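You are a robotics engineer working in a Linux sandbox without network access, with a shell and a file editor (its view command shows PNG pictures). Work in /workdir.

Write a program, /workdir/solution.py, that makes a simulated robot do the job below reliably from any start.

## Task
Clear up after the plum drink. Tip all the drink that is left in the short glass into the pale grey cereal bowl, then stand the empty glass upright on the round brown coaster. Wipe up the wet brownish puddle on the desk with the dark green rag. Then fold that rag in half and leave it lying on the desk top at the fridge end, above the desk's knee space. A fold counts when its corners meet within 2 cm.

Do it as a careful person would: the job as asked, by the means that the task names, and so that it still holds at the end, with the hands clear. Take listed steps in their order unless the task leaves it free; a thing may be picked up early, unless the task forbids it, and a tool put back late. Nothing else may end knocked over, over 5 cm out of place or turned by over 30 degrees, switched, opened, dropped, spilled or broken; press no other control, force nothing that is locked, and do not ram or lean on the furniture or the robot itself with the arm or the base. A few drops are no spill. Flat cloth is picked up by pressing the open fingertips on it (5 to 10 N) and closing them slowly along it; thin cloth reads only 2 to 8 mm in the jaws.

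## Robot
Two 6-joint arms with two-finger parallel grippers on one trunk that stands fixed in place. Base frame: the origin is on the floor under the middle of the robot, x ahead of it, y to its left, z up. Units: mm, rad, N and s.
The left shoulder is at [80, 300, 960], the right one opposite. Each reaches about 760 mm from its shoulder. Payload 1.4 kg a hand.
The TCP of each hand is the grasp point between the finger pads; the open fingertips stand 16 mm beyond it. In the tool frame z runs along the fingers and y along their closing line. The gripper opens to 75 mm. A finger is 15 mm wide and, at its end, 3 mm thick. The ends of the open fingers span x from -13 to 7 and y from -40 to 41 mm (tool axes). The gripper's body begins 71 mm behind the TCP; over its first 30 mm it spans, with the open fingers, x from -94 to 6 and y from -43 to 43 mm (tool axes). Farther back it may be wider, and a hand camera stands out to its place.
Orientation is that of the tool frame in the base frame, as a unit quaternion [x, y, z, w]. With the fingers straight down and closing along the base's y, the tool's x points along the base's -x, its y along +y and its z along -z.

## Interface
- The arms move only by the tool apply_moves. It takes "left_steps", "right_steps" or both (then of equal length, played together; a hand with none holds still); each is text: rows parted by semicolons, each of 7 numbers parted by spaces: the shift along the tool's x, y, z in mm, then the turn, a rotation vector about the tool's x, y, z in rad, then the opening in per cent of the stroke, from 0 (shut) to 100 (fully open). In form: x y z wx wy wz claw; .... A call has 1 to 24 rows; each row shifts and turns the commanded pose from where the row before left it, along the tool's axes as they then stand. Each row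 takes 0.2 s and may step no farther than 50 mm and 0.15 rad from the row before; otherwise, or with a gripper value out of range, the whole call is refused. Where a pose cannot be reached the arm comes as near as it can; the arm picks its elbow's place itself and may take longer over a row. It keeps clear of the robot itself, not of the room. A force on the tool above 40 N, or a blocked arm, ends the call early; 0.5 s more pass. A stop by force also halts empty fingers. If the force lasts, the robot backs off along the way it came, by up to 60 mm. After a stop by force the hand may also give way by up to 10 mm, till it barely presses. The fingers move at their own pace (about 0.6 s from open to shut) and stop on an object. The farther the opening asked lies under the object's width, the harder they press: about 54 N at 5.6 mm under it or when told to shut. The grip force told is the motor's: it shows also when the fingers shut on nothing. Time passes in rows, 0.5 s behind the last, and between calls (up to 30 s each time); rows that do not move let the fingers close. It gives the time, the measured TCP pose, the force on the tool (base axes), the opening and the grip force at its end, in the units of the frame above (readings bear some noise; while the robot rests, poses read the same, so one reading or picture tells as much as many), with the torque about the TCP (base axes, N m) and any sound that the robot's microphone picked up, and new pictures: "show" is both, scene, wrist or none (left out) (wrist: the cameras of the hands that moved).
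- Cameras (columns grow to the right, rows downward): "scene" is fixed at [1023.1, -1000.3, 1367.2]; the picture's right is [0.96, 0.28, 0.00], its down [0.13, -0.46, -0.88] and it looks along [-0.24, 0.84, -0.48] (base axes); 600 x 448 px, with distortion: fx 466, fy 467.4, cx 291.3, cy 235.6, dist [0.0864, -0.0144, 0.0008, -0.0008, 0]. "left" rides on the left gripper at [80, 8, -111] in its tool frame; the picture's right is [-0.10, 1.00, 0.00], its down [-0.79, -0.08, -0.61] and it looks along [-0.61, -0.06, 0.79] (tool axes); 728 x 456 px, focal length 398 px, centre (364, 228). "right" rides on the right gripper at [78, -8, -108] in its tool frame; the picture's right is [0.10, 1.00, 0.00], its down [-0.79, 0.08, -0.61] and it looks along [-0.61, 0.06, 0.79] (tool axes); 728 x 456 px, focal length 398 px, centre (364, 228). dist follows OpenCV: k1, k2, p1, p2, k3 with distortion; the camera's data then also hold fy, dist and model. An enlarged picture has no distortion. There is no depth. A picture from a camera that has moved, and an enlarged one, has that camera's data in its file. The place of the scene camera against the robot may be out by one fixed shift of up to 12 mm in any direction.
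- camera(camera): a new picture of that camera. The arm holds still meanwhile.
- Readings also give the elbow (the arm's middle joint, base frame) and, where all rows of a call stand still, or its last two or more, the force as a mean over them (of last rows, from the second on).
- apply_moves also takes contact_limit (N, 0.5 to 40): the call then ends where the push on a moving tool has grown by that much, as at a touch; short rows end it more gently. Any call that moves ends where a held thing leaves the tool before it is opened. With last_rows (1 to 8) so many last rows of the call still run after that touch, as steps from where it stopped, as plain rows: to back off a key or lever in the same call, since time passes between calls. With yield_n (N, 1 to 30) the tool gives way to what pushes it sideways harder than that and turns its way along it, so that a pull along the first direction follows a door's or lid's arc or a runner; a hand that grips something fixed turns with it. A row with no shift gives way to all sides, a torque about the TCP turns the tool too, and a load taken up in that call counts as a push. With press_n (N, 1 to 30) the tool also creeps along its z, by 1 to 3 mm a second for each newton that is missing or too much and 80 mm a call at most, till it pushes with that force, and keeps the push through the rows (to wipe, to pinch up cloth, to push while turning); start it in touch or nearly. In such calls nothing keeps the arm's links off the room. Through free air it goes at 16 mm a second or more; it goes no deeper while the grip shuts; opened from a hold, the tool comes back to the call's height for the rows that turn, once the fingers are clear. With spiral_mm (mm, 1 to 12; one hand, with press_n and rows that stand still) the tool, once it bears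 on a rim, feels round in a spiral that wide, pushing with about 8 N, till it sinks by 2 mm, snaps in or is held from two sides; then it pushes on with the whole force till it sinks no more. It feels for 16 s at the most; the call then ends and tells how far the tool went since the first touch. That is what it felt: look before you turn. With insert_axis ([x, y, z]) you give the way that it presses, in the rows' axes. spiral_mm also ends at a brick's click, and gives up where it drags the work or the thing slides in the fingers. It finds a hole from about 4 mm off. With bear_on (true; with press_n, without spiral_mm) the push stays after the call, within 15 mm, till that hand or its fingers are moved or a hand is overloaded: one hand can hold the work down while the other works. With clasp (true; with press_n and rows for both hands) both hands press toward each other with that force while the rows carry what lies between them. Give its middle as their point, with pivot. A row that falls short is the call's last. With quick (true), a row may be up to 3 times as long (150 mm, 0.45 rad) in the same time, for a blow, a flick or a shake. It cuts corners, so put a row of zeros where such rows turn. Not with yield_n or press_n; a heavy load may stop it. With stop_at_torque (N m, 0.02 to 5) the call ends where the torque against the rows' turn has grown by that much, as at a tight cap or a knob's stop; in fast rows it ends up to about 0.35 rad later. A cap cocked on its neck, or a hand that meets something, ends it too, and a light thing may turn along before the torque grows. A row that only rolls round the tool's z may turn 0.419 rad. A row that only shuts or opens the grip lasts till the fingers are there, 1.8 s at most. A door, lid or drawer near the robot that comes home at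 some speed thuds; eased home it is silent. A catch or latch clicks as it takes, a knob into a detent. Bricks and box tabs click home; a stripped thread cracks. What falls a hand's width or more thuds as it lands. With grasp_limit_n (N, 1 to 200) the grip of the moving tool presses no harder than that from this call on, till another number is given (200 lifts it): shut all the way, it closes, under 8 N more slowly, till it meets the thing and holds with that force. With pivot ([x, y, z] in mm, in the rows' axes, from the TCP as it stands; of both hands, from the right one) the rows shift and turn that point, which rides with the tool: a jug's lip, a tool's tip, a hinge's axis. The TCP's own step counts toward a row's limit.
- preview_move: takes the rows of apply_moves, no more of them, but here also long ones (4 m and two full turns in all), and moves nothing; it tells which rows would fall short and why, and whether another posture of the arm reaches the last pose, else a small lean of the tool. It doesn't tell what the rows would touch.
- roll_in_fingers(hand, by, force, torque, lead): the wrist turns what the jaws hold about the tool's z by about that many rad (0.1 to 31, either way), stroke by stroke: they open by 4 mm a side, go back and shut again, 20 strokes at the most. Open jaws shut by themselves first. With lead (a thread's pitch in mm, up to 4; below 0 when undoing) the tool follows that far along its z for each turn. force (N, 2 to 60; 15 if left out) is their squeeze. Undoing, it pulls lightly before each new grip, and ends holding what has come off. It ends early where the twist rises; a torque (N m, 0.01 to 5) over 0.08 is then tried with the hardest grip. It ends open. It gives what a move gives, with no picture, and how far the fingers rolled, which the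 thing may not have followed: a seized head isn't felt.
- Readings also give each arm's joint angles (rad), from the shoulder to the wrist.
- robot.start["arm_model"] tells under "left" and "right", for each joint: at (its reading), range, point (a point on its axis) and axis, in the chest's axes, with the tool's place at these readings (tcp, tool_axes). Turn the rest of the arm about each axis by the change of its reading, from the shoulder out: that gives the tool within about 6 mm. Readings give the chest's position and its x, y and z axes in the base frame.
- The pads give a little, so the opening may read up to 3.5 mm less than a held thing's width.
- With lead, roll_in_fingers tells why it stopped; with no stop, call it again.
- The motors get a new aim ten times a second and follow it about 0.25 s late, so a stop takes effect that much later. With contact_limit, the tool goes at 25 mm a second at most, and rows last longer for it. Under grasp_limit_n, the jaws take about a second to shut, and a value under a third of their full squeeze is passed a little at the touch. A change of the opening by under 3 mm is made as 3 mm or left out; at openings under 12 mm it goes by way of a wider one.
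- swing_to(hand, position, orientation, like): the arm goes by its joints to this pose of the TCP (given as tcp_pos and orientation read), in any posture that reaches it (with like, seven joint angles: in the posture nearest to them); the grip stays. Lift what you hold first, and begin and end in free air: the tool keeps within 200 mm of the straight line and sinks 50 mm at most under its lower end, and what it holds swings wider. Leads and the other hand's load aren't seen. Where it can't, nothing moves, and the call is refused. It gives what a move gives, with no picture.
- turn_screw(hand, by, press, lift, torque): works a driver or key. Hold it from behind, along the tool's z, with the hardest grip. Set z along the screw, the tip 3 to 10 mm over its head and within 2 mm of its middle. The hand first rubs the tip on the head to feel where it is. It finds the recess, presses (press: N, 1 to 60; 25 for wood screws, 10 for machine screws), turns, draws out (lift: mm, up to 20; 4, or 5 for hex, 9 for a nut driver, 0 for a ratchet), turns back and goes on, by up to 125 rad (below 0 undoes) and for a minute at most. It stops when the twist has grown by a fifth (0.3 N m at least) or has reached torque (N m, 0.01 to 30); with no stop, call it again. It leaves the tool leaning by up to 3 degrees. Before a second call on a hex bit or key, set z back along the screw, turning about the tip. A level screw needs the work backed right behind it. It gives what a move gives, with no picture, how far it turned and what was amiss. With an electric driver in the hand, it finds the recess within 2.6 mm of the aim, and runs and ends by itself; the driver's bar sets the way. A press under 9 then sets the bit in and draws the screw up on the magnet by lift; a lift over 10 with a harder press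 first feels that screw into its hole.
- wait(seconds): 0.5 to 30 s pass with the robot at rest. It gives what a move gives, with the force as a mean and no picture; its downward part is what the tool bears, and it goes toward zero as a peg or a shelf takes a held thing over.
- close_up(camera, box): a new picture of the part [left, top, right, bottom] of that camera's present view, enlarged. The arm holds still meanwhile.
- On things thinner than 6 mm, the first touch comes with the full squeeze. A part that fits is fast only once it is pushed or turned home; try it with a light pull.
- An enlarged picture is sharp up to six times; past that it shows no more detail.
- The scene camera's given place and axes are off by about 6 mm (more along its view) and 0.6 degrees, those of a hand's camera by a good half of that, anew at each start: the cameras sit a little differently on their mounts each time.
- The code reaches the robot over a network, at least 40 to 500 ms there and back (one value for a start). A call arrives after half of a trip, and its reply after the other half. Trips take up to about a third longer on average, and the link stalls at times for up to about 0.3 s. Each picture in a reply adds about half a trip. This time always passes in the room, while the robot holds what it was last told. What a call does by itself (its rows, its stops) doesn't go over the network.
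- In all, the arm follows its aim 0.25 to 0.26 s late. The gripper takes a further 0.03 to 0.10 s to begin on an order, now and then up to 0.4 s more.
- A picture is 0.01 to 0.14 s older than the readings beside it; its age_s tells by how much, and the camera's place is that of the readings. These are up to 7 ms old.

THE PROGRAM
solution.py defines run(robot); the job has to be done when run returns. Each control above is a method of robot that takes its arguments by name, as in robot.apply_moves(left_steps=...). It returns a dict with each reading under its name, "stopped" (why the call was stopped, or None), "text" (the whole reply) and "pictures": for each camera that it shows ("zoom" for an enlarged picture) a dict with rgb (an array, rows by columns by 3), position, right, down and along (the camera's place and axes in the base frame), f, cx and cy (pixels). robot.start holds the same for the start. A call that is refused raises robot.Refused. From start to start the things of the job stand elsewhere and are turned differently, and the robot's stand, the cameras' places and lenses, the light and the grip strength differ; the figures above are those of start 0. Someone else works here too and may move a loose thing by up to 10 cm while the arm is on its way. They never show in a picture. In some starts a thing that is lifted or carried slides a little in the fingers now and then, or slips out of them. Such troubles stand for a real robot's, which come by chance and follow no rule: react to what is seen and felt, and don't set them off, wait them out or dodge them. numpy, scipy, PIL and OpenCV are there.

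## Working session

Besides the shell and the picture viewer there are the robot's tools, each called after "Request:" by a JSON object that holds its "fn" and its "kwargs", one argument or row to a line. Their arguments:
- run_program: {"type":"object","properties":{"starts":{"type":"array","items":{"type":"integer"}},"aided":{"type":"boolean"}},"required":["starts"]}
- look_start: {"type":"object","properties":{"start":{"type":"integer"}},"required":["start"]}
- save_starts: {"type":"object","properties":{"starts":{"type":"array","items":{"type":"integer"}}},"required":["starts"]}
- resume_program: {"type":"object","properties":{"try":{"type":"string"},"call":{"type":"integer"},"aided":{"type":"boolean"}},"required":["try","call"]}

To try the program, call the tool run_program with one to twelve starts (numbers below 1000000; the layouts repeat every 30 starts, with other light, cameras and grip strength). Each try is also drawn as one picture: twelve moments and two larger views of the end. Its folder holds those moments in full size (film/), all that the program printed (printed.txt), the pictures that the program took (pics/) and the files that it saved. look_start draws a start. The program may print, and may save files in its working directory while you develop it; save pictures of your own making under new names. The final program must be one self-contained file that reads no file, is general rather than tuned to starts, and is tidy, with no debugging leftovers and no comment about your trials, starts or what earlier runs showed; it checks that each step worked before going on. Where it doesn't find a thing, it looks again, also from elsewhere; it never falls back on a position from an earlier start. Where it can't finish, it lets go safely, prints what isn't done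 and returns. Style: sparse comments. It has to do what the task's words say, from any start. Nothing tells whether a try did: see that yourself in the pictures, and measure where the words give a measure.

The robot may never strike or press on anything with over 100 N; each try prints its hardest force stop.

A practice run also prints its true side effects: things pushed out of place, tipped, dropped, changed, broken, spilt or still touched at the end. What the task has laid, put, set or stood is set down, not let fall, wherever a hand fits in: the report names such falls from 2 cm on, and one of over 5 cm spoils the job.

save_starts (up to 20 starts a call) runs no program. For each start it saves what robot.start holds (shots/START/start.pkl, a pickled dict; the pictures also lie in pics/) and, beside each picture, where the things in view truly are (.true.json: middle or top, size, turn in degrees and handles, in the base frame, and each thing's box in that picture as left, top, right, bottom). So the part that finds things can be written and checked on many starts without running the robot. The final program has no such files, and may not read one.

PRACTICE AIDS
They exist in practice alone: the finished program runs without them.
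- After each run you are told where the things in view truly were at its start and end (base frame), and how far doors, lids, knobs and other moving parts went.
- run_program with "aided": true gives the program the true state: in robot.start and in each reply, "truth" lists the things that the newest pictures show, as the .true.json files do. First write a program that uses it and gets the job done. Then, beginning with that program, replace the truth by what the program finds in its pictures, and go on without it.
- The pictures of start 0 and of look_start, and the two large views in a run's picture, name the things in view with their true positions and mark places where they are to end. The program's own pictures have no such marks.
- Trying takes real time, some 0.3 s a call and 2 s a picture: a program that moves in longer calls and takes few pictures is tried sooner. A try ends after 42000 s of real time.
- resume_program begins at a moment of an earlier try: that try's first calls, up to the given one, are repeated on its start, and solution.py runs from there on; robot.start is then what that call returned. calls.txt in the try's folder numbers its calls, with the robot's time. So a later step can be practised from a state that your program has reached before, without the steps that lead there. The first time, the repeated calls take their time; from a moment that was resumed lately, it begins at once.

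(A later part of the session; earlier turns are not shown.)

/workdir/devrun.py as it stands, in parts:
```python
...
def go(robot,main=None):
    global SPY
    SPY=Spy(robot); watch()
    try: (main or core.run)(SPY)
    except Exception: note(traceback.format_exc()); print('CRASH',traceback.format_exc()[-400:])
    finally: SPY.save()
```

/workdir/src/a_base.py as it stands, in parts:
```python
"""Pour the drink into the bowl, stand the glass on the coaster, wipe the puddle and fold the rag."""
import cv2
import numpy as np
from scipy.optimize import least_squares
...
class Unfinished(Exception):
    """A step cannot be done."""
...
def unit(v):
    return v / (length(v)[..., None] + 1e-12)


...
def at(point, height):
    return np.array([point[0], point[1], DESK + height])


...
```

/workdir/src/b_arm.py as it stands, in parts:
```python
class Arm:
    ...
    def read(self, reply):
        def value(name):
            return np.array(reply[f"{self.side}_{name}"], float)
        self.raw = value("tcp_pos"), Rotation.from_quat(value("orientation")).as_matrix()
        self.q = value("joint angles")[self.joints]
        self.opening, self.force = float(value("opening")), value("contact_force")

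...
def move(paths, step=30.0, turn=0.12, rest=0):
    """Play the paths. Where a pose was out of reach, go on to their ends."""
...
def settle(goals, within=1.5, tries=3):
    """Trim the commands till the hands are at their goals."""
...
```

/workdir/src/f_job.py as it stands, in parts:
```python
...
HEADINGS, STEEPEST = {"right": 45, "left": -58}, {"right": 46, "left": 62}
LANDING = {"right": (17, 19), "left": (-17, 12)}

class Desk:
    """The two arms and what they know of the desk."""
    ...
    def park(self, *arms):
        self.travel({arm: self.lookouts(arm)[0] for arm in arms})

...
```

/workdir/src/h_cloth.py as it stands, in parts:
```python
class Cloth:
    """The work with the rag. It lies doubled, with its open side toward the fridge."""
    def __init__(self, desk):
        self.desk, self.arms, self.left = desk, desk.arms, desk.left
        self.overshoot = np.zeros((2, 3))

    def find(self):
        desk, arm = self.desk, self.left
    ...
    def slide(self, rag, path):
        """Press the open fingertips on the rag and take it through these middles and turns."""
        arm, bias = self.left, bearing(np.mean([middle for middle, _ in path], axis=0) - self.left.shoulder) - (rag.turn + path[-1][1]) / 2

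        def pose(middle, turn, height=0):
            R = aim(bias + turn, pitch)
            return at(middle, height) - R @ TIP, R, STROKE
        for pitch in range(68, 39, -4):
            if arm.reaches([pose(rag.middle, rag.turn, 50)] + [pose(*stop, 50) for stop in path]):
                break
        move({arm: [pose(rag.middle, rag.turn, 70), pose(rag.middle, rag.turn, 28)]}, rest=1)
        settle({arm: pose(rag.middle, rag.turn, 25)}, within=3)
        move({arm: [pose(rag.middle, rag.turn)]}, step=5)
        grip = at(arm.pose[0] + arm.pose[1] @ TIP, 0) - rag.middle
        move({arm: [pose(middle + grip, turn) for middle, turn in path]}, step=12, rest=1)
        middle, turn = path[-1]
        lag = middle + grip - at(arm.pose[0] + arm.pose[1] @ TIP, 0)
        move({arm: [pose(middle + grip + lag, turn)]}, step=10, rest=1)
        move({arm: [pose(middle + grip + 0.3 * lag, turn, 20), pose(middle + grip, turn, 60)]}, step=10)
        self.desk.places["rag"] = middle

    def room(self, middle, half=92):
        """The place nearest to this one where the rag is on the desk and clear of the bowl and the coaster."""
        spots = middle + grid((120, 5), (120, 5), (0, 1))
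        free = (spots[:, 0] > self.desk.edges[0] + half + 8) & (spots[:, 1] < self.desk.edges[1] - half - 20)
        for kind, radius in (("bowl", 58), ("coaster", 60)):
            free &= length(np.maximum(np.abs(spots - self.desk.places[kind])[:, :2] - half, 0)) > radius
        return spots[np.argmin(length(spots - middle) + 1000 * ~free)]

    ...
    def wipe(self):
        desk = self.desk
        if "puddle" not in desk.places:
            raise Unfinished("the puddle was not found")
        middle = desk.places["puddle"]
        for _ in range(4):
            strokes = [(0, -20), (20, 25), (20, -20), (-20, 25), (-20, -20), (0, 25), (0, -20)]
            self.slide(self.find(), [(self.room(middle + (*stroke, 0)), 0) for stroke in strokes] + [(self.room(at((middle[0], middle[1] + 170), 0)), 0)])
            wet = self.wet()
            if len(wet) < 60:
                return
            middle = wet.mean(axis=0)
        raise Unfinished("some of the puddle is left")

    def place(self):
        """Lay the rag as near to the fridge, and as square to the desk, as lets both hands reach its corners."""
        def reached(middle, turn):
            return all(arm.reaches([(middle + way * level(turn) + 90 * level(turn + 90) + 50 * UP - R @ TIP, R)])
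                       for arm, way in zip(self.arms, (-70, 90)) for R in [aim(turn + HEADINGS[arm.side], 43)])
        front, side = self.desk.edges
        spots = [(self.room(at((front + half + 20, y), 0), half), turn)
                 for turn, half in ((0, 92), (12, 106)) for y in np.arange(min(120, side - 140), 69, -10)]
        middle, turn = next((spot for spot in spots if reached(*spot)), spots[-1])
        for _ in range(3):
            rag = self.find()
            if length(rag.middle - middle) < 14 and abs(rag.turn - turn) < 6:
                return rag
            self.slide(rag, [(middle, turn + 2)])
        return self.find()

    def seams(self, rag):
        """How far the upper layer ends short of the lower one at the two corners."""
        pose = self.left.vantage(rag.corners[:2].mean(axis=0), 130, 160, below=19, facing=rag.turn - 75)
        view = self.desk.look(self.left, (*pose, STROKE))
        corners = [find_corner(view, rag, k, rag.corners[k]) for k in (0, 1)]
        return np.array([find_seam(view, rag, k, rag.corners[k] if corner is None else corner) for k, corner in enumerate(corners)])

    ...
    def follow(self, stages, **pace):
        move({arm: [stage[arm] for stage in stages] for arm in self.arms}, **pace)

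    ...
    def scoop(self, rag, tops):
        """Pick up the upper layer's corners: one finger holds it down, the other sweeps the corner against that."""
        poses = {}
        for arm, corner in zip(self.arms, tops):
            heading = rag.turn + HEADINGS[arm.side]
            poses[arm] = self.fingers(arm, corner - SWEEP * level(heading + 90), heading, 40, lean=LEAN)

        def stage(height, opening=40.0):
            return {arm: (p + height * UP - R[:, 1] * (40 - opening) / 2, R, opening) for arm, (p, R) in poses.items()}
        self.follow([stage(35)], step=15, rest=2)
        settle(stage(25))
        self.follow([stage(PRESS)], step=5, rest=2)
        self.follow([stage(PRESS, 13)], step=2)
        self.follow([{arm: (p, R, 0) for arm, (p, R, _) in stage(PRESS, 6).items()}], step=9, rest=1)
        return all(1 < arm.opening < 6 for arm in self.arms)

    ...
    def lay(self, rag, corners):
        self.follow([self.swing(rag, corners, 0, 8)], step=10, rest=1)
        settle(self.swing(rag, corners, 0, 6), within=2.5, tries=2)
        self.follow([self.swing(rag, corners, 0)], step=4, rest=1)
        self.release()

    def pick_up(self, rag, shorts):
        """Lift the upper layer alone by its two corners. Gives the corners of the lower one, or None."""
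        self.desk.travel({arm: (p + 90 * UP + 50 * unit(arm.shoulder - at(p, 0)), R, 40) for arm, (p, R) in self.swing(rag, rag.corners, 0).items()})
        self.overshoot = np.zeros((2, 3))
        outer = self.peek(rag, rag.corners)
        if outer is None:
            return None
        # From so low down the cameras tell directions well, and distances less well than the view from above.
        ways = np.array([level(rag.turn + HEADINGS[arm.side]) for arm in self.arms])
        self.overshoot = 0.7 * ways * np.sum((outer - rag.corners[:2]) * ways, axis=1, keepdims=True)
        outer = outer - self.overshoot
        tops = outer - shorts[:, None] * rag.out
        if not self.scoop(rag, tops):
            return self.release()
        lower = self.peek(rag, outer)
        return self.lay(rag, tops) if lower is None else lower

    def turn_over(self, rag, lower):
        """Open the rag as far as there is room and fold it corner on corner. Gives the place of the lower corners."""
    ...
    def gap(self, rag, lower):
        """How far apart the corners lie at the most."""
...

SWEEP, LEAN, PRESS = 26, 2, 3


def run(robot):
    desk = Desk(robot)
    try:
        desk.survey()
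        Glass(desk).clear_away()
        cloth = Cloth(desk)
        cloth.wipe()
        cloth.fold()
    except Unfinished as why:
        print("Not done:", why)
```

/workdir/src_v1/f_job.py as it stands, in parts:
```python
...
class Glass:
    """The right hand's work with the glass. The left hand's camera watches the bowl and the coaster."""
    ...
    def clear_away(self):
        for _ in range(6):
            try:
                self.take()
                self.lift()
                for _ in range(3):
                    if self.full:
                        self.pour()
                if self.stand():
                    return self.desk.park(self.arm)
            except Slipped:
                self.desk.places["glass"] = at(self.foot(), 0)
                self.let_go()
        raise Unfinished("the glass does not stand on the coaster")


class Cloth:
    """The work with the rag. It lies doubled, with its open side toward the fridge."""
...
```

```bash
cd /workdir && python3 - <<'EOF'
import re
p='src/h_cloth.py'; s=open(p).read()
s=s.replace('''        self.follow([stage(35)], step=15, rest=2)
        settle(stage(25))
        self.follow([stage(PRESS)], step=5, rest=2)
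''','''        self.follow([stage(45)], step=15, rest=2)
        settle(stage(45), within=2.5, tries=2)
        self.follow([stage(20)], step=6, rest=1)
        settle(stage(PRESS), tries=1)
        self.follow([stage(PRESS)], rest=1)
''')
s=s.replace("return all(1 < arm.opening < 6 for arm in self.arms)","return all(1.8 < arm.opening < 6 for arm in self.arms)")
s=s.replace("SWEEP, LEAN, PRESS = 26, 2, 3\n\n\n","")
s=s.replace('''        for _ in range(3):
            rag = self.place()
            lower = self.pick_up(rag, self.seams(rag))
            done = lower is not None and self.gap(rag, self.turn_over(rag, lower)) < 18
            self.desk.park(*self.arms)
            if done:
                return
        raise Unfinished("the rag's corners do not meet")
''','''        for _ in range(6):
            try:
                rag = self.place()
                lower = self.pick_up(rag, self.seams(rag))
                if lower is not None and self.gap(rag, self.turn_over(rag, lower)) < 18:
                    return self.desk.park(*self.arms)
            except Interrupted:
                self.give_up()
            self.desk.park(*self.arms)
        raise Unfinished("the rag's corners do not meet")

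    def give_up(self):
        """Lay down what the hands hold of the rag."""
        if self.landing and any(arm.claw == 0 for arm in self.arms):
            self.lay(*self.landing)
''')
s=s.replace('''        self.overshoot = np.zeros((2, 3))

    def find''','''        self.overshoot, self.landing = np.zeros((2, 3)), None

    def find''')
s=s.replace('''        tops = outer - shorts[:, None] * rag.out
''','''        tops = outer - shorts[:, None] * rag.out
        self.landing = rag, tops
''')
s=s.replace('''            self.slide(self.find(), [(self.room(middle + (*stroke, 0)), 0) for stroke in strokes] + [(self.room(at((middle[0], middle[1] + 170), 0)), 0)])
            wet = self.wet()
''','''            try:
                self.slide(self.find(), [(self.room(middle + (*stroke, 0)), 0) for stroke in strokes + [(0, 170)]])
            except Interrupted:
                continue
            wet = self.wet()
''')
s=s.replace('''        move({arm: [pose(middle + grip + 0.3 * lag, turn, 20), pose(middle + grip, turn, 60)]}, step=10)
''','''        back = 15 * unit(arm.shoulder - middle)
        move({arm: [pose(middle + grip + 0.3 * lag, turn, 20), pose(middle + grip + back, turn, 60)]}, step=10)
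''')
i=s.index("def run(robot):")
s=s[:i]+'''def run(robot):
    desk = Desk(robot)
    glass, cloth = Glass(desk), Cloth(desk)
    steps = [("find the things on the desk", desk.survey), ("empty the glass and stand it on the coaster", glass.clear_away),
             ("wipe up the puddle", cloth.wipe), ("fold the rag and leave it at the fridge end", cloth.fold)]
    troubles = Unfinished, Interrupted, robot.Refused
    try:
        while steps:
            steps[0][1]()
            steps.pop(0)
    except troubles as why:
        print(f"Stopped: {why}. Not done: " + "; ".join(name for name, _ in steps) + ".")
        for let_go in (glass.give_up, cloth.give_up, lambda: desk.park(*desk.arms)):
            with suppress(*troubles):
                let_go()
'''
open(p,'w').write(s)
p='src/a_base.py'; s=open(p).read()
s=s.replace("import cv2\n","from contextlib import suppress\n\nimport cv2\n")
open(p,'w').write(s)
p='src/f_job.py'; s=open(p).read()
s=s.replace('LANDING = {"right": (17, 19), "left": (-17, 12)}','LANDING = {"right": (11, 20), "left": (-21, 16)}\nSWEEP, LEAN, PRESS = 28, 2, 3')
open(p,'w').write(s)
EOF
./build.sh && python3 -c "import core" && cat > solution.py <<'EOF'
import sys; sys.path.insert(0,'/workdir')
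import devrun
def run(robot): devrun.go(robot)
EOF
python3 t38.py; cat nf.sh; cat t47.py t54.py t53.py
```

```text
581 7 681 bowl 77 175 coa -150 -43 c-b 316  |  592 18 708 bowl 67 257 coa -136 84 c-b 267  |  603 21 699 bowl 73 173 coa -159 14 c-b 282
606 29 683 bowl 29 248 coa -137 136 c-b 200  |  614 28 701 bowl 40 253 coa -129 60 c-b 256  |  624 14 731 bowl 73 220 coa -140 -15 c-b 317
627 15 706 bowl 34 245 coa -162 156 c-b 216  |  628 3 755 bowl 83 254 coa -150 115 c-b 271  |  631 9 663 bowl 8 175 coa -191 68 c-b 226
631 24 726 bowl 75 165 coa -127 -65 c-b 307  |  637 4 703 bowl 48 158 coa -177 -38 c-b 299  |  642 23 742 bowl 79 172 coa -180 15 c-b 303
659 6 745 bowl 61 191 coa -151 0 c-b 285  |  662 1 727 bowl 46 162 coa -174 -68 c-b 320  |  672 13 724 bowl 30 176 coa -153 -35 c-b 280
672 16 740 bowl 38 207 coa -207 77 c-b 278  |  676 12 711 bowl 11 183 coa -194 -46 c-b 307  |  678 11 656 bowl -54 207 coa -163 -57 c-b 286
682 20 726 bowl 26 156 coa -210 7 c-b 280  |  687 19 700 bowl -19 211 coa -179 -34 c-b 292  |  695 5 677 bowl -51 211 coa -246 62 c-b 245
704 17 695 bowl -48 232 coa -245 42 c-b 273  |  706 22 739 bowl -4 232 coa -254 90 c-b 287  |  710 10 615 bowl -139 230 coa -243 -23 c-b 274
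710 26 733 bowl -2 192 coa -197 22 c-b 259  |  729 2 720 bowl -29 173 coa -269 18 c-b 284  |  729 25 640 bowl -116 187 coa -237 -41 c-b 258
740 27 724 bowl -39 185 coa -250 -36 c-b 305  |  746 8 763 bowl -6 188 coa -246 17 c-b 294  |  759 0 730 bowl -51 178 coa -250 59 c-b 232
#!/bin/sh
# fold notes, compact
for s in $2; do echo "== $s"; sed -n '/ wet /,$p' runs/$1_start$s/notes.txt | sed 's/ t[0-9]*\]/]/; s/ top [0-9.]*//; s/view//; s/, /,/g; s/  */ /g; s/ 780\. *\]/]/g; s/find_//' | grep -v "$3" | cut -c1-230; done
from ld import *
np.set_printoptions(precision=0)
def moved(run,name='cereal bowl'):
    log=pickle.load(open(run+'/log.pkl','rb')); last=None; out=[]
    for i,e in enumerate(log[1:],1):
        for t in e['r'].get('truth') or []:
            if t['name']==name:
                c=np.array(t['centre'])
                if last is not None and length(c-last)>1.5: out.append((i,(c-last)[:2].astype(int).tolist()))
                last=c
    return out
if __name__=='__main__':
  for r in sys.argv[1:]: print(r,'bowl',moved(r),'coaster',moved(r,'coaster'))
from t53 import *
def landings(run):
    S=states(run); txt=open(run+'/notes.txt').read(); out=[]
    for m in re.finditer(r'\[(\d+) t\d+\] (gap|seams)  -> (.*?) own',txt):
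        i=int(m.group(1)); c=S[i][0]; a=unit((c[3]-c[0])*[1,1,0]); M=np.c_[a,np.cross(UP,a),UP]
        if m.group(2)=='gap': out.append(f'GAP {m.group(3)} near{(c[1]-c[0])@M} far{(c[2]-c[3])@M}')
        else: out.append(f'{re.sub(" +"," ",m.group(3))}~{-((c[[1,2]]-c[[0,3]])@M)[:,1]}')
    op=max(float(t['lies_open']) for e in pickle.load(open(run+'/log.pkl','rb'))[1:] for t in e['r'].get('truth') or [] if t['name']=='green rag')
    print(run[-2:],'open',op,'nopeek',txt.count('peek  -> None'),'stops',txt.count('STOP'),txt.count('REACH'),' '.join(out).replace('. ',' ').replace('.]',']'))
if __name__=='__main__':
  for p in sys.argv[1:]:
    for run in sorted(glob.glob(f'runs/{p}*')): landings(run)
from t52 import *
np.set_printoptions(precision=0)
def states(run):
    log=pickle.load(open(run+'/log.pkl','rb')); rb=Fake(); rb.start=log[0]['start']; arms=[Arm(rb,s) for s in('right','left')]; S=[None]; c=None; O=off(run)
    for a in arms: a.errors=log[0]['errors'][a.side]
    for e in log[1:]:
        r=e['r']
        for a in arms:
            if a.side+'_tcp_pos' in r: a.read(r)
        for t in r.get('truth') or []:
            if t['name']=='green rag': c=np.array(t['own_corners'])+O
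        S.append((c,[(a.pose,a.opening,a.force) for a in arms]))
    return S
def scoops(run,sides=(0,1)):
    S=states(run)
    for i in callsof(run,' scoop '):
      line=f'{run[-2:]} {i:3d}'
      for k in sides:
        c0=S[i-4][0][1+k]; o=''
        for j in(i-2,i):
            (p,R),op,F=S[j][1][k]; h=level(bearing(R[:,2])); l=np.cross(UP,h)
            inner=p+R@(TIP-(0,op/2,0)); outer=p+R@(TIP+(0,op/2,0)); d=inner-c0
            o+=f' ({d@h:3.0f},{d@l:3.0f},z{inner[2]-780:2.0f}/{outer[2]-780:2.0f})'
        line+=f' | {"rl"[k]} p{np.degrees(np.arcsin(-R[2,2])):.0f}{o} Fz{S[i-2][1][k][2][2]:4.1f} o{op:3.1f} mv{(S[i][0][1+k]-c0)@np.c_[h,l]}'
      print(line)
if __name__=='__main__':
  for p in sys.argv[1:]:
    for run in sorted(glob.glob(f'runs/{p}*')): scoops(run)
def track(run,a,b,k=0):
    S=states(run); log=pickle.load(open(run+'/log.pkl','rb')); side=('right','left')[k]
    for i in range(a,b+1):
        e=log[i]
        if side+'_steps' not in e['kw']: continue
        rows=np.array([r.split() for r in e['kw'][side+'_steps'].split(';')],float); (p,R),op,F=S[i][1][k]; (p0,R0),*_=S[i-1][1][k]
        print(i,len(rows),'cmd',R@rows[:,:3].sum(0),'turn',np.degrees(R@rows[:,3:6].sum(0)),'did',p+R@TIP-p0-R0@TIP,'tip',p+R@TIP,'pitch %.0f'%np.degrees(np.arcsin(-R[2,2])),F,op,np.round(e['r'][side+'_joint angles'],2).tolist())
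```

Request:
{"fn": "run_program", "kwargs": {
  "starts": [2,7,10,12,15,17,18,19,22,23,27,28],
  "aided": true
}}

```text
start 2: the program ran to its end; ended at 452 s after 261 calls; force stops 0; side effects: none; picture: runs/024_start2/film.png
truly, at the start (base frame, mm): short glass middle [782.0, -198.0, 816.0], turned 110.0 degrees; cereal bowl middle [728.0, -30.0, 814.0], turned -43.0 degrees; coaster middle [513.0, -217.0, 783.0], turned 114.0 degrees; green rag middle [553.0, 209.0, 787.0], its own corners [[446.0, 281.0, 783.0], [449.0, 266.0, 790.0], [626.0, 300.0, 790.0], [625.0, 303.0, 783.0]], 53% lying open; wide desk drawer middle [652.0, -76.0, 670.0], slid to 0.0 (shut 0.0, open 340.0)
truly, at the end (base frame, mm): short glass middle [514.0, -214.0, 822.0], turned 114.0 degrees; cereal bowl middle [729.0, -30.0, 814.0], turned -43.0 degrees; coaster middle [513.0, -217.0, 783.0], turned 114.0 degrees; green rag middle [548.0, 131.0, 787.0], its own corners [[469.0, 216.0, 783.0], [458.0, 207.0, 783.0], [628.0, 209.0, 791.0], [646.0, 197.0, 784.0]], 54% lying open; desk top fridge end top [790.0, -90.0, 780.0], turned -90.0 degrees
truly, parts that move: wide desk drawer slides from 0 (shut) to 340 (open) mm: 0 at the start, 0 to 0 on the way, 0 at the end; chair seat turns from 0 (shut) to 360 (open) degrees: 0 at the start, 0 to 0 on the way, 0 at the end

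start 7: the program ran to its end; ended at 271 s after 131 calls; force stops 0; side effects: none; picture: runs/024_start7/film.png
truly, at the start (base frame, mm): short glass middle [641.0, -296.0, 816.0], turned -56.0 degrees; cereal bowl middle [717.0, -120.0, 814.0], turned -87.0 degrees; coaster middle [491.0, -341.0, 783.0], turned 156.0 degrees; green rag middle [553.0, 159.0, 787.0], its own corners [[446.0, 231.0, 783.0], [449.0, 216.0, 790.0], [626.0, 250.0, 790.0], [625.0, 253.0, 783.0]], 53% lying open; desk top fridge end top [790.0, -140.0, 780.0], turned -90.0 degrees; wide desk drawer middle [652.0, -126.0, 670.0], slid to 0.0 (shut 0.0, open 340.0)
truly, at the end (base frame, mm): short glass middle [495.0, -346.0, 822.0], turned -60.0 degrees; cereal bowl middle [704.0, -114.0, 814.0], turned -84.0 degrees; coaster middle [491.0, -341.0, 783.0], turned 156.0 degrees; green rag middle [552.0, 138.0, 787.0], its own corners [[457.0, 212.0, 783.0], [458.0, 215.0, 794.0], [634.0, 218.0, 790.0], [636.0, 218.0, 783.0]], 51% lying open; desk top fridge end top [790.0, -140.0, 780.0], turned -90.0 degrees
truly, parts that move: wide desk drawer slides from 0 (shut) to 340 (open) mm: 0 at the start, 0 to 0 on the way, 0 at the end; chair seat turns from 0 (shut) to 360 (open) degrees: 0 at the start, 0 to 0 on the way, 0 at the end; top desk drawer slides from 0 (shut) to 340 (open) mm: 0 at the start, 0 to 0 on the way, 0 at the end

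start 10: the program ran to its end; ended at 339 s after 197 calls; force stops 0; side effects: none; picture: runs/024_start10/film.png
truly, at the start (base frame, mm): short glass middle [762.0, -409.0, 816.0], turned -149.0 degrees; cereal bowl middle [659.0, -160.0, 814.0], turned -177.0 degrees; coaster middle [518.0, -395.0, 783.0], turned 114.0 degrees; green rag middle [553.0, 159.0, 787.0], its own corners [[446.0, 231.0, 783.0], [449.0, 216.0, 790.0], [626.0, 250.0, 790.0], [625.0, 253.0, 783.0]], 53% lying open; desk top fridge end top [790.0, -140.0, 780.0], turned -90.0 degrees; top desk drawer middle [656.0, -719.0, 672.0], slid to 0.0 (shut 0.0, open 340.0)
truly, at the end (base frame, mm): short glass middle [522.0, -399.0, 822.0], turned -152.0 degrees; cereal bowl middle [659.0, -160.0, 814.0], turned -177.0 degrees; coaster middle [518.0, -395.0, 783.0], turned 114.0 degrees; green rag middle [548.0, 129.0, 787.0], its own corners [[459.0, 216.0, 783.0], [451.0, 203.0, 794.0], [629.0, 208.0, 790.0], [637.0, 206.0, 783.0]], 53% lying open; desk top fridge end top [790.0, -140.0, 780.0], turned -90.0 degrees
truly, parts that move: top desk drawer slides from 0 (shut) to 340 (open) mm: 0 at the start, 0 to 0 on the way, 0 at the end; wide desk drawer slides from 0 (shut) to 340 (open) mm: 0 at the start, 0 to 0 on the way, 0 at the end; chair seat turns from 0 (shut) to 360 (open) degrees: 0 at the start, 0 to 0 on the way, 0 at the end

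start 12: the program ran to its end; ended at 302 s after 142 calls; force stops 0; side effects: none; picture: runs/024_start12/film.png
truly, at the start (base frame, mm): short glass middle [736.0, -314.0, 816.0], turned -137.0 degrees; cereal bowl middle [751.0, -131.0, 814.0], turned 92.0 degrees; coaster middle [541.0, -356.0, 783.0], turned 124.0 degrees; green rag middle [553.0, 209.0, 787.0], its own corners [[446.0, 281.0, 783.0], [449.0, 266.0, 790.0], [626.0, 300.0, 790.0], [625.0, 303.0, 783.0]], 53% lying open; wide desk drawer middle [652.0, -76.0, 670.0], slid to 0.0 (shut 0.0, open 340.0)
truly, at the end (base frame, mm): short glass middle [551.0, -365.0, 822.0], turned -138.0 degrees; cereal bowl middle [751.0, -131.0, 814.0], turned 92.0 degrees; coaster middle [541.0, -356.0, 783.0], turned 124.0 degrees; green rag middle [558.0, 135.0, 787.0], its own corners [[470.0, 219.0, 783.0], [479.0, 216.0, 790.0], [647.0, 209.0, 795.0], [649.0, 207.0, 784.0]], 52% lying open; desk top fridge end top [790.0, -90.0, 780.0], turned -90.0 degrees
truly, parts that move: wide desk drawer slides from 0 (shut) to 340 (open) mm: 0 at the start, 0 to 0 on the way, 0 at the end; top desk drawer slides from 0 (shut) to 340 (open) mm: 0 at the start, 0 to 0 on the way, 0 at the end; chair seat turns from 0 (shut) to 360 (open) degrees: 0 at the start, 0 to 0 on the way, 0 at the end

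start 15: the program ran to its end; ended at 252 s after 144 calls; force stops 0; side effects: none; picture: runs/024_start15/film.png
truly, at the start (base frame, mm): short glass middle [686.0, -336.0, 816.0], turned -16.0 degrees; cereal bowl middle [735.0, -93.0, 814.0], turned 141.0 degrees; coaster middle [533.0, -170.0, 783.0], turned -162.0 degrees; green rag middle [553.0, 209.0, 787.0], its own corners [[446.0, 281.0, 783.0], [449.0, 266.0, 790.0], [626.0, 300.0, 790.0], [625.0, 303.0, 783.0]], 53% lying open; desk top fridge end top [790.0, -90.0, 780.0], turned -90.0 degrees; wide desk drawer middle [652.0, -76.0, 670.0], slid to 0.0 (shut 0.0, open 340.0)
truly, at the end (base frame, mm): short glass middle [535.0, -176.0, 822.0], turned 2.0 degrees; cereal bowl middle [716.0, -92.0, 814.0], turned 140.0 degrees; coaster middle [533.0, -170.0, 783.0], turned -162.0 degrees; green rag middle [554.0, 134.0, 788.0], its own corners [[462.0, 207.0, 783.0], [470.0, 201.0, 789.0], [639.0, 206.0, 795.0], [641.0, 211.0, 784.0]], 51% lying open; desk top fridge end top [790.0, -90.0, 780.0], turned -90.0 degrees
truly, parts that move: wide desk drawer slides from 0 (shut) to 340 (open) mm: 0 at the start, 0 to 0 on the way, 0 at the end; chair seat turns from 0 (shut) to 360 (open) degrees: 0 at the start, 0 to 0 on the way, 0 at the end

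start 17: the program ran to its end; ended at 300 s after 137 calls; force stops 0; side effects: none; picture: runs/024_start17/film.png
truly, at the start (base frame, mm): short glass middle [764.0, -281.0, 816.0], turned -141.0 degrees; cereal bowl middle [709.0, -50.0, 814.0], turned 81.0 degrees; coaster middle [517.0, -245.0, 783.0], turned -33.0 degrees; green rag middle [553.0, 209.0, 787.0], its own corners [[446.0, 281.0, 783.0], [449.0, 266.0, 790.0], [626.0, 300.0, 790.0], [625.0, 303.0, 783.0]], 53% lying open; desk top fridge end top [790.0, -90.0, 780.0], turned -90.0 degrees; wide desk drawer middle [652.0, -76.0, 670.0], slid to 0.0 (shut 0.0, open 340.0)
truly, at the end (base frame, mm): short glass middle [521.0, -250.0, 822.0], turned -137.0 degrees; cereal bowl middle [701.0, -45.0, 814.0], turned 87.0 degrees; coaster middle [517.0, -245.0, 783.0], turned -33.0 degrees; green rag middle [554.0, 139.0, 787.0], its own corners [[464.0, 221.0, 783.0], [463.0, 219.0, 790.0], [638.0, 218.0, 795.0], [644.0, 213.0, 784.0]], 52% lying open; desk top fridge end top [790.0, -90.0, 780.0], turned -90.0 degrees
truly, parts that move: wide desk drawer slides from 0 (shut) to 340 (open) mm: 0 at the start, 0 to 0 on the way, 0 at the end; chair seat turns from 0 (shut) to 360 (open) degrees: 0 at the start, 0 to 0 on the way, 0 at the end

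start 18: the program ran to its end; ended at 341 s after 231 calls; force stops 0; side effects: none; picture: runs/024_start18/film.png
truly, at the start (base frame, mm): short glass middle [652.0, -320.0, 816.0], turned -37.0 degrees; cereal bowl middle [728.0, -65.0, 814.0], turned -95.0 degrees; coaster middle [518.0, -231.0, 783.0], turned -174.0 degrees; green rag middle [553.0, 209.0, 787.0], its own corners [[446.0, 281.0, 783.0], [449.0, 266.0, 790.0], [626.0, 300.0, 790.0], [625.0, 303.0, 783.0]], 53% lying open; desk top fridge end top [790.0, -90.0, 780.0], turned -90.0 degrees; wide desk drawer middle [652.0, -76.0, 670.0], slid to 0.0 (shut 0.0, open 340.0)
truly, at the end (base frame, mm): short glass middle [521.0, -255.0, 822.0], turned -29.0 degrees; cereal bowl middle [728.0, -65.0, 814.0], turned -95.0 degrees; coaster middle [518.0, -233.0, 783.0], turned -174.0 degrees; green rag middle [553.0, 209.0, 787.0], its own corners [[446.0, 281.0, 783.0], [449.0, 266.0, 790.0], [626.0, 300.0, 790.0], [625.0, 303.0, 783.0]], 53% lying open; desk top fridge end top [790.0, -90.0, 780.0], turned -90.0 degrees
truly, parts that move: wide desk drawer slides from 0 (shut) to 340 (open) mm: 0 at the start, 0 to 0 on the way, 0 at the end; chair seat turns from 0 (shut) to 360 (open) degrees: 0 at the start, 0 to 0 on the way, 0 at the end
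Stopped: the glass does not stand on the coaster. Not done: empty the glass and stand it on the coaster; wipe up the puddle; fold the rag and leave it at the fridge end.

start 19: the program ran to its end; ended at 281 s after 134 calls; force stops 0; side effects: none; picture: runs/024_start19/film.png
truly, at the start (base frame, mm): short glass middle [746.0, -262.0, 816.0], turned -117.0 degrees; cereal bowl middle [715.0, -52.0, 814.0], turned -46.0 degrees; coaster middle [569.0, -306.0, 783.0], turned 84.0 degrees; green rag middle [553.0, 259.0, 787.0], its own corners [[446.0, 331.0, 783.0], [449.0, 316.0, 790.0], [626.0, 350.0, 790.0], [625.0, 353.0, 783.0]], 53% lying open; desk top fridge end top [790.0, -40.0, 780.0], turned -90.0 degrees; wide desk drawer middle [652.0, -26.0, 670.0], slid to 0.0 (shut 0.0, open 340.0)
truly, at the end (base frame, mm): short glass middle [570.0, -308.0, 822.0], turned -122.0 degrees; cereal bowl middle [716.0, -52.0, 814.0], turned -47.0 degrees; coaster middle [569.0, -306.0, 783.0], turned 84.0 degrees; green rag middle [558.0, 141.0, 787.0], its own corners [[469.0, 221.0, 783.0], [469.0, 221.0, 790.0], [643.0, 215.0, 790.0], [648.0, 215.0, 783.0]], 52% lying open; desk top fridge end top [790.0, -40.0, 780.0], turned -90.0 degrees
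truly, parts that move: wide desk drawer slides from 0 (shut) to 340 (open) mm: 0 at the start, 0 to 0 on the way, 0 at the end; top desk drawer slides from 0 (shut) to 340 (open) mm: 0 at the start, 0 to 0 on the way, 0 at the end; chair seat turns from 0 (shut) to 360 (open) degrees: 0 at the start, 0 to 0 on the way, 0 at the end

start 22: the program ran to its end; ended at 136 s after 70 calls; force stops 0; side effects: none; picture: runs/024_start22/film.png
truly, at the start (base frame, mm): short glass middle [766.0, -271.0, 816.0], turned -22.0 degrees; cereal bowl middle [752.0, -39.0, 814.0], turned -27.0 degrees; coaster middle [508.0, -191.0, 783.0], turned 60.0 degrees; green rag middle [553.0, 209.0, 787.0], its own corners [[446.0, 281.0, 783.0], [449.0, 266.0, 790.0], [626.0, 300.0, 790.0], [625.0, 303.0, 783.0]], 53% lying open; wide desk drawer middle [652.0, -76.0, 670.0], slid to 0.0 (shut 0.0, open 340.0)
truly, at the end (base frame, mm): short glass middle [766.0, -271.0, 816.0], turned -22.0 degrees; cereal bowl middle [752.0, -39.0, 814.0], turned -27.0 degrees; coaster middle [508.0, -191.0, 783.0], turned 60.0 degrees; green rag middle [553.0, 209.0, 787.0], its own corners [[446.0, 281.0, 783.0], [449.0, 266.0, 790.0], [626.0, 300.0, 790.0], [625.0, 303.0, 783.0]], 53% lying open
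truly, parts that move: wide desk drawer slides from 0 (shut) to 340 (open) mm: 0 at the start, 0 to 0 on the way, 0 at the end; top desk drawer slides from 0 (shut) to 340 (open) mm: 0 at the start, 0 to 0 on the way, 0 at the end
Stopped: the glass could not be grasped. Not done: empty the glass and stand it on the coaster; wipe up the puddle; fold the rag and leave it at the fridge end.

start 23: the program ran to its end; ended at 255 s after 146 calls; force stops 0; side effects: none; picture: runs/024_start23/film.png
truly, at the start (base frame, mm): short glass middle [702.0, -304.0, 816.0], turned 9.0 degrees; cereal bowl middle [783.0, -132.0, 814.0], turned 40.0 degrees; coaster middle [522.0, -287.0, 783.0], turned 131.0 degrees; green rag middle [553.0, 209.0, 787.0], its own corners [[446.0, 281.0, 783.0], [449.0, 266.0, 790.0], [626.0, 300.0, 790.0], [625.0, 303.0, 783.0]], 53% lying open; desk top fridge end top [790.0, -90.0, 780.0], turned -90.0 degrees; wide desk drawer middle [652.0, -76.0, 670.0], slid to 0.0 (shut 0.0, open 340.0)
truly, at the end (base frame, mm): short glass middle [520.0, -292.0, 822.0], turned 10.0 degrees; cereal bowl middle [784.0, -132.0, 814.0], turned 40.0 degrees; coaster middle [522.0, -287.0, 783.0], turned 131.0 degrees; green rag middle [554.0, 133.0, 787.0], its own corners [[459.0, 209.0, 783.0], [460.0, 206.0, 790.0], [634.0, 219.0, 794.0], [638.0, 212.0, 784.0]], 53% lying open
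truly, parts that move: wide desk drawer slides from 0 (shut) to 340 (open) mm: 0 at the start, 0 to 0 on the way, 0 at the end; top desk drawer slides from 0 (shut) to 340 (open) mm: 0 at the start, 0 to 0 on the way, 0 at the end; chair seat turns from 0 (shut) to 360 (open) degrees: 0 at the start, 0 to 0 on the way, 0 at the end

start 27: the program ran to its end; ended at 393 s after 196 calls; force stops 0; side effects: none; picture: runs/024_start27/film.png
truly, at the start (base frame, mm): short glass middle [800.0, -295.0, 816.0], turned -93.0 degrees; cereal bowl middle [759.0, -110.0, 814.0], turned 91.0 degrees; coaster middle [550.0, -333.0, 783.0], turned -30.0 degrees; green rag middle [553.0, 209.0, 787.0], its own corners [[446.0, 281.0, 783.0], [449.0, 266.0, 790.0], [626.0, 300.0, 790.0], [625.0, 303.0, 783.0]], 53% lying open; desk top fridge end top [790.0, -90.0, 780.0], turned -90.0 degrees; wide desk drawer middle [652.0, -76.0, 670.0], slid to 0.0 (shut 0.0, open 340.0)
truly, at the end (base frame, mm): short glass middle [547.0, -335.0, 822.0], turned -102.0 degrees; cereal bowl middle [759.0, -110.0, 814.0], turned 91.0 degrees; coaster middle [550.0, -333.0, 783.0], turned -30.0 degrees; green rag middle [556.0, 131.0, 787.0], its own corners [[463.0, 206.0, 783.0], [472.0, 201.0, 789.0], [640.0, 211.0, 795.0], [642.0, 209.0, 784.0]], 52% lying open
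truly, parts that move: wide desk drawer slides from 0 (shut) to 340 (open) mm: 0 at the start, 0 to 0 on the way, 0 at the end; top desk drawer slides from 0 (shut) to 340 (open) mm: 0 at the start, 0 to 0 on the way, 0 at the end; chair seat turns from 0 (shut) to 360 (open) degrees: 0 at the start, 0 to 0 on the way, 0 at the end

start 28: the program did not end by itself; ended at 33 s after 22 calls; force stops 0; side effects: none; picture: runs/024_start28/film.png
truly, at the start (base frame, mm): short glass middle [671.0, -363.0, 816.0], turned 46.0 degrees; cereal bowl middle [737.0, -115.0, 814.0], turned 41.0 degrees; coaster middle [548.0, -289.0, 783.0], turned 180.0 degrees; green rag middle [553.0, 209.0, 787.0], its own corners [[446.0, 281.0, 783.0], [449.0, 266.0, 790.0], [626.0, 300.0, 790.0], [625.0, 303.0, 783.0]], 53% lying open; desk top fridge end top [790.0, -90.0, 780.0], turned -90.0 degrees; wide desk drawer middle [652.0, -76.0, 670.0], slid to 0.0 (shut 0.0, open 340.0)
truly, at the end (base frame, mm): short glass middle [671.0, -363.0, 816.0], turned 46.0 degrees; cereal bowl middle [737.0, -115.0, 814.0], turned 41.0 degrees; coaster middle [548.0, -289.0, 783.0], turned 180.0 degrees; green rag middle [553.0, 209.0, 787.0], its own corners [[446.0, 281.0, 783.0], [449.0, 266.0, 790.0], [626.0, 300.0, 790.0], [625.0, 303.0, 783.0]], 53% lying open; desk top fridge end top [790.0, -90.0, 780.0], turned -90.0 degrees; wide desk drawer middle [652.0, -76.0, 670.0], slid to 0.0 (shut 0.0, open 340.0)
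truly, parts that move: wide desk drawer slides from 0 (shut) to 340 (open) mm: 0 at the start, 0 to 0 on the way, 0 at the end
```

```bash
cd /workdir; for s in 28 22 18; do echo "=== $s"; cat runs/024_start$s/notes.txt | cut -c1-260 | head -70; cat runs/024_start$s/printed.txt | tail -5; done; ls runs/024_start28; tail -3 runs/024_start28/calls.txt | cut -c1-300
```

```text
=== 28
=== 22
places {'glass': [768.0, -275.0], 'coaster': [509.0, -196.0], 'bowl': [755.0, -43.0], 'puddle': [553.0, 19.0]}
offset [ 2.1 -4.1  0. ]
[22 t33] desk_edges  -> (441.5,320.3) 
[25 t41] find_place rightview glass -> [ 766.6 -272.1  780. ] score 0.77 true [ 768.1 -275.1  816. ]
[31 t52] find_drink rightview -> [ 784.6 -271.7  780. ] true [ 768.1 -275.1  816. ]
[33 t57] find_place rightview glass -> [ 766.1 -274.   780. ] score 0.76 true [ 768.1 -275.1  816. ]
[39 t68] find_drink rightview -> [ 784.5 -272.5  780. ] true [ 768.1 -275.1  816. ]
[41 t74] find_place rightview glass -> [ 766.7 -274.7  780. ] score 0.75 true [ 768.1 -275.1  816. ]
[45 t82] find_drink rightview -> [ 783.9 -273.7  780. ] true [ 768.1 -275.1  816. ]
[47 t86] find_place rightview glass -> [ 766.6 -274.4  780. ] score 0.77 true [ 768.1 -275.1  816. ]
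[51 t94] find_drink rightview -> [ 784.3 -270.6  780. ] true [ 768.1 -275.1  816. ]
[53 t99] find_place rightview glass -> [ 766.1 -274.1  780. ] score 0.77 true [ 768.1 -275.1  816. ]
[57 t106] find_drink rightview -> [ 783.8 -271.7  780. ] true [ 768.1 -275.1  816. ]
[59 t111] find_place rightview glass -> [ 766.9 -273.6  780. ] score 0.78 true [ 768.1 -275.1  816. ]
[63 t118] find_drink rightview -> [ 784.3 -270.6  780. ] true [ 768.1 -275.1  816. ]
[65 t123] find_place rightview glass -> [ 766.4 -273.3  780. ] score 0.74 true [ 768.1 -275.1  816. ]
[69 t131] find_drink rightview -> [ 783.7 -271.   780. ] true [ 768.1 -275.1  816. ]
Stopped: the glass could not be grasped. Not done: empty the glass and stand it on the coaster; wipe up the puddle; fold the rag and leave it at the fridge end.
=== 18
places {'glass': [664.0, -325.0], 'bowl': [742.0, -67.0], 'coaster': [530.0, -237.0], 'puddle': [563.0, 18.0]}
offset [12.8 -4.2  0. ]
[22 t32] desk_edges  -> (448.7,326.6) 
[25 t51] find_place rightview glass -> [ 664.4 -323.   780. ] score 0.84 true [ 664.8 -324.2  816. ]
[31 t57] find_drink rightview -> [ 666.8 -322.3  780. ] true [ 664.8 -324.2  816. ]
[36 t64] take  -> None open 68.6 trim [1.4 0.8 1.3] mouth [-23.    0.   -3.8] foot [ 666.8 -322.9  780. ] full True true [ 664.8 -323.2  816. ] tilt 0
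[40 t69] check_seat  -> rightview open 68.6 trim [10.4  1.2 31.2] mouth [-22.9   0.   -4.9] foot [ 667.9 -321.4  899.5] full True true [ 666.8 -322.2  933. ] tilt 0
[40 t69] lift  -> None open 68.6 trim [10.4  1.2 31.2] mouth [-22.9   0.   -4.9] foot [ 667.9 -321.4  899.5] full True true [ 666.8 -322.2  933. ] tilt 0
[42 t73] find_place leftview bowl -> [751.3 -81.7 780. ] score 0.55 true [740.8 -69.2 814. ]
[42 t73] way_to_pour  -> (80,0,114) open 68.6 trim [10.4  1.2 31.2] mouth [-22.9   0.   -4.9] foot [ 667.9 -321.4  899.5] full True true [ 666.8 -322.2  933. ] tilt 0
[48 t84] check_seat  -> rightview open 68.6 trim [ 7.4  2.  30.9] mouth [-19.3   0.   -8. ] foot [ 760.1 -137.2  905.5] full True true [ 748.8 -117.2  931. ] tilt 35
[49 t84] find_place leftview bowl -> [755.3 -81.1 780. ] score 0.38 true [740.8 -69.2 814. ]
  REACH 50 right  row 2 (row 2: the arm is stretched; short by 5.0 mm and 0.035 rad)
[53 t96] check_seat  -> rightview open 68.6 trim [ 7.4  2.  30.9] mouth [-18.8  -1.   -8.8] foot [ 678.9 -100.6  924.8] full True true [679.8 -99.2 958. ] tilt 2
[53 t96] find_drink rightview -> None true [679.8 -99.2 958. ]
[53 t96] pour  -> None open 68.6 trim [ 7.4  2.  30.9] mouth [-18.8  -1.   -8.8] foot [ 678.9 -100.6  924.8] full False true [679.8 -99.2 958. ] tilt 2
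[55 t99] find_place leftview coaster -> [ 530.9 -253.4  780. ] score 0.60 true [ 530.8 -235.2  783. ]
[57 t103] check_seat  -> rightview open 68.6 trim [ 7.4  2.  30.9] mouth [-19.6   0.   -7.6] foot [ 544.5 -248.3  864.6] full False true [ 543.8 -248.2  901. ] tilt 3
[58 t103] find_place leftview coaster -> [ 531.2 -253.7  780. ] score 0.60 true [ 530.8 -235.2  783. ]
[61 t107] check_seat  -> rightview open 68.6 trim [-2.8 -1.4  5.9] mouth [-19.2  -0.5  -8.5] foot [ 530.  -254.4  804.8] full False true [ 533.8 -254.2  841. ] tilt 1
[67 t119] find_place rightview glass -> [ 532.  -252.4  780. ] score 0.81 true [ 535.8 -253.2  822. ]
[68 t119] find_place rightview coaster -> [ 528.3 -234.1  780. ] score 0.50 true [ 530.8 -235.2  783. ]
[68 t119] stand  -> False open 75.0 trim [0. 0. 0.] mouth [-19.2  -0.5  -8.5] foot [ 397.9 -267.8  869. ] full False true [ 535.8 -253.2  822. ] tilt 0
[70 t121] find_place rightview glass -> [ 531.9 -252.8  780. ] score 0.81 true [ 535.8 -253.2  822. ]
[74 t126] find_empty rightview -> [ 531.  -254.4  780. ] score 0.73 true [ 535.8 -253.2  822. ]
[79 t133] take  -> None open 68.4 trim [-8.7 -2.4  8.7] mouth [-17.4  -0.   -4.5] foot [ 531.1 -254.5  786. ] full False true [ 535.8 -254.2  822. ] tilt 0
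[84 t139] check_seat  -> rightview open 68.4 trim [ 1.2 -0.3  6. ] mouth [-19.1   0.   -0.9] foot [ 534.8 -254.6  891.5] full False true [ 534.8 -256.2  927. ] tilt 0
[84 t139] lift  -> None open 68.4 trim [ 1.2 -0.3  6. ] mouth [-19.1   0.   -0.9] foot [ 534.8 -254.6  891.5] full False true [ 534.8 -256.2  927. ] tilt 0
[86 t143] find_place leftview coaster -> [ 529.9 -255.6  780. ] score 0.58 true [ 530.8 -236.2  783. ]
[88 t146] check_seat  -> rightview open 68.4 trim [ 1.2 -0.3  6. ] mouth [-18.8  -0.5  -1.8] foot [ 530.9 -256.5  837. ] full False true [ 531.8 -257.2  873. ] tilt 1
[89 t146] find_place leftview coaster -> [ 529.7 -255.7  780. ] score 0.61 true [ 530.8 -236.2  783. ]
[93 t150] check_seat  -> rightview open 68.4 trim [-3.9  0.   8.2] mouth [-18.5   0.   -1.7] foot [ 529.  -255.   804.2] full False true [ 529.8 -256.2  840. ] tilt 0
[99 t162] find_place rightview glass -> [ 532.8 -254.7  780. ] score 0.84 true [ 532.8 -255.2  822. ]
[100 t162] find_place rightview coaster -> [ 529.2 -236.   780. ] score 0.49 true [ 530.8 -236.2  783. ]
[100 t162] stand  -> False open 75.0 trim [0. 0. 0.] mouth [-18.5   0.   -1.7] foot [ 398.2 -268.1  863. ] full False true [ 532.8 -255.2  822. ] tilt 0
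[102 t164] find_place rightview glass -> [ 532.8 -254.5  780. ] score 0.85 true [ 532.8 -255.2  822. ]
[108 t171] find_empty rightview -> [ 526.  -256.7  780. ] score 0.79 true [ 532.8 -255.2  822. ]
[113 t178] take  -> None open 68.0 trim [-12.   -3.    6.6] mouth [-21.4   0.   -3.2] foot [ 526. -257.  786.] full False true [ 532.8 -257.2  822. ] tilt 0
[117 t183] check_seat  -> rightview open 68.0 trim [ 4.  -2.  18.7] mouth [-23.2  -0.5   1.6] foot [ 532.3 -257.6  902.6] full False true [ 532.8 -259.2  939. ] tilt 1
[117 t183] lift  -> None open 68.0 trim [ 4.  -2.  18.7] mouth [-23.2  -0.5   1.6] foot [ 532.3 -257.6  902.6] full False true [ 532.8 -259.2  939. ] tilt 1
[119 t188] find_place leftview coaster -> [ 530.2 -255.3  780. ] score 0.59 true [ 530.8 -236.2  783. ]
[121 t190] check_seat  -> rightview open 68.0 trim [ 4.  -2.  18.7] mouth [-23.2   0.    1.6] foot [ 535.8 -256.4  850.1] full False true [ 536.8 -258.2  886. ] tilt 1
[122 t190] find_place leftview coaster -> [ 530.4 -255.1  780. ] score 0.60 true [ 530.8 -236.2  783. ]
[125 t194] check_seat  -> rightview open 68.0 trim [-0.8 -0.3  8.8] mouth [-23.2   0.    1.6] foot [ 530.1 -256.3  803.6] full False true [ 531.8 -258.2  840. ] tilt 1
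[131 t205] find_place rightview glass -> [ 533.  -256.9  780. ] score 0.81 true [ 535.8 -258.2  822. ]
[132 t205] find_place rightview coaster -> [ 530.1 -236.6  780. ] score 0.46 true [ 530.8 -236.2  783. ]
[132 t205] stand  -> False open 75.0 trim [0. 0. 0.] mouth [-23.2   0.    1.6] foot [ 406.5 -267.3  862.2] full False true [ 535.8 -258.2  822. ] tilt 0
[134 t208] find_place rightview glass -> [ 532.6 -257.6  780. ] score 0.81 true [ 535.8 -258.2  822. ]
[140 t215] find_empty rightview -> [ 526.3 -260.1  780. ] score 0.63 true [ 535.8 -258.2  822. ]
[144 t221] take  -> None open 67.1 trim [-11.8  -3.1   5.8] mouth [-21.8   0.   -2.8] foot [ 526.3 -260.4  786. ] full False true [ 535.8 -260.2  822. ] tilt 0
[149 t227] check_seat  -> rightview open 67.1 trim [ 2.1 -1.7  7. ] mouth [-25.3  -0.5   4.5] foot [ 534.7 -261.1  893.2] full False true [ 535.8 -261.2  929. ] tilt 0
[149 t227] lift  -> None open 67.1 trim [ 2.1 -1.7  7. ] mouth [-25.3  -0.5   4.5] foot [ 534.7 -261.1  893.2] full False true [ 535.8 -261.2  929. ] tilt 0
[151 t232] find_place leftview coaster -> [ 530.5 -256.9  780. ] score 0.57 true [ 530.8 -237.2  783. ]
[153 t234] check_seat  -> rightview open 67.1 trim [ 2.1 -1.7  7. ] mouth [-26.9  -0.5   5.8] foot [ 533.5 -258.9  839.9] full False true [ 532.8 -260.2  876. ] tilt 0
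[154 t234] find_place leftview coaster -> [ 530.4 -256.5  780. ] score 0.60 true [ 530.8 -237.2  783. ]
[158 t238] check_seat  -> rightview open 67.1 trim [-1.9  0.8  8.5] mouth [-26.   -0.5   5.3] foot [ 529.7 -256.2  805.6] full False true [ 529.8 -258.2  842. ] tilt 0
[164 t250] find_place rightview glass -> [ 534.5 -257.   780. ] score 0.84 true [ 533.8 -258.2  822. ]
[165 t250] find_place rightview coaster -> [ 529.4 -237.8  780. ] score 0.49 true [ 530.8 -237.2  783. ]
[165 t250] stand  -> False open 75.0 trim [0. 0. 0.] mouth [-26.   -0.5   5.3] foot [ 409.1 -268.   860.7] full False true [ 533.8 -258.2  822. ] tilt 0
[167 t252] find_place rightview glass -> [ 533.6 -257.2  780. ] score 0.86 true [ 533.8 -258.2  822. ]
[173 t259] find_empty rightview -> [ 526.8 -259.4  780. ] score 0.75 true [ 533.8 -258.2  822. ]
[176 t265] take  -> None open 67.8 trim [-13.2  -2.1   5. ] mouth [-23.8  -0.   -4.1] foot [ 526.7 -258.6  786. ] full False true [ 533.8 -258.2  822. ] tilt 0
[181 t271] check_seat  -> rightview open 67.8 trim [ 1.6 -0.2  8.9] mouth [-27.8   0.    2.2] foot [ 533.4 -256.7  894.5] full False true [ 532.8 -259.2  930. ] tilt 0
[181 t271] lift  -> None open 67.8 trim [ 1.6 -0.2  8.9] mouth [-27.8   0.    2.2] foot [ 533.4 -256.7  894.5] full False true [ 532.8 -259.2  930. ] tilt 0
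[183 t275] find_place leftview coaster -> [ 530.1 -257.   780. ] score 0.59 true [ 530.8 -237.2  783. ]
[185 t278] check_seat  -> rightview open 67.8 trim [ 1.6 -0.2  8.9] mouth [-27.   -0.5   1.5] foot [ 531.4 -257.3  841.2] full False true [ 531.8 -259.2  877. ] tilt 0
[186 t278] find_place leftview coaster -> [ 530.5 -257.3  780. ] score 0.60 true [ 530.8 -237.2  783. ]
[189 t281] check_seat  -> rightview open 67.8 trim [-2.1 -0.7  7.2] mouth [-26.3   0.    0.9] foot [ 529.4 -257.4  804.6] full False true [ 530.8 -259.2  841. ] tilt 0
[195 t293] find_place rightview glass -> [ 533.8 -257.4  780. ] score 0.81 true [ 535.8 -258.2  822. ]
[196 t293] find_place rightview coaster -> [ 528.9 -237.4  780. ] score 0.47 true [ 530.8 -237.2  783. ]
Stopped: the glass does not stand on the coaster. Not done: empty the glass and stand it on the coaster; wipe up the puddle; fold the rag and leave it at the fridge end.
calls.txt
film
film.png
pics
printed.txt
solution.py
20 31.5 s apply_moves
21 31.8 s camera
22 32.5 s cameracat: runs/024_start28/notes.txt: No such file or directory
```

```bash
cd /workdir && python3 t47.py runs/024_start{2,7,10,12,15,17,19,23,27}; python3 t54.py 024_start{2,7,10,12,15,17,19,23,27} 2>&1 | tail -20
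```

```text
runs/024_start2 bowl [] coaster []
runs/024_start7 bowl [(46, [-13, 6])] coaster []
runs/024_start10 bowl [] coaster []
runs/024_start12 bowl [] coaster []
runs/024_start15 bowl [(45, [-19, 1])] coaster []
runs/024_start17 bowl [(52, [-8, 5])] coaster []
runs/024_start19 bowl [] coaster []
runs/024_start23 bowl [] coaster []
runs/024_start27 bowl [] coaster []
t2 open 0.9 nopeek 1 stops 0 0 [15 5.5]~[16  3] [12 0]~[ 3 -9] GAP 29.3 near[-3 -3  6] far[-7  9 10] [4.5 0 ]~[  3 -10] [18 2]~[13 -6] GAP 18.0 near[ -5 -13   2] far[-12   6  10] [17.5 0 ]~[13 -6] [10.5 2.5]~[ 10 -10] GAP 17.3 near[-10 -10   0] far[-19  10   7]
22 open 0.53 nopeek 0 stops 0 0 
23 open 0.88 nopeek 1 stops 0 0 [16 1.5]~[16  3] [5.5 0 ]~[ 3 -7] GAP 9.1 near[ 1 -3  7] far[-4  7 10]
27 open 0.88 nopeek 1 stops 0 0 [20 2]~[16  3] [4 1.5]~[ 5 -2] GAP 4.2 near[ 9 -5  6] far[-2  2 11]
Traceback (most recent call last):
  File "/workdir/t54.py", line 12, in <module>
    for run in sorted(glob.glob(f'runs/{p}*')): landings(run)
                                                ~~~~~~~~^^^^^
  File "/workdir/t54.py", line 3, in landings
    S=states(run); txt=open(run+'/notes.txt').read(); out=[]
  File "/workdir/t53.py", line 4, in states
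    log=pickle.load(open(run+'/log.pkl','rb')); rb=Fake(); rb.start=log[0]['start']; arms=[Arm(rb,s) for s in('right','left')]; S=[None]; c=None; O=off(run)
                    ~~~~^^^^^^^^^^^^^^^^^^^^^
FileNotFoundError: [Errno 2] No such file or directory: 'runs/024_start28/log.pkl'
```

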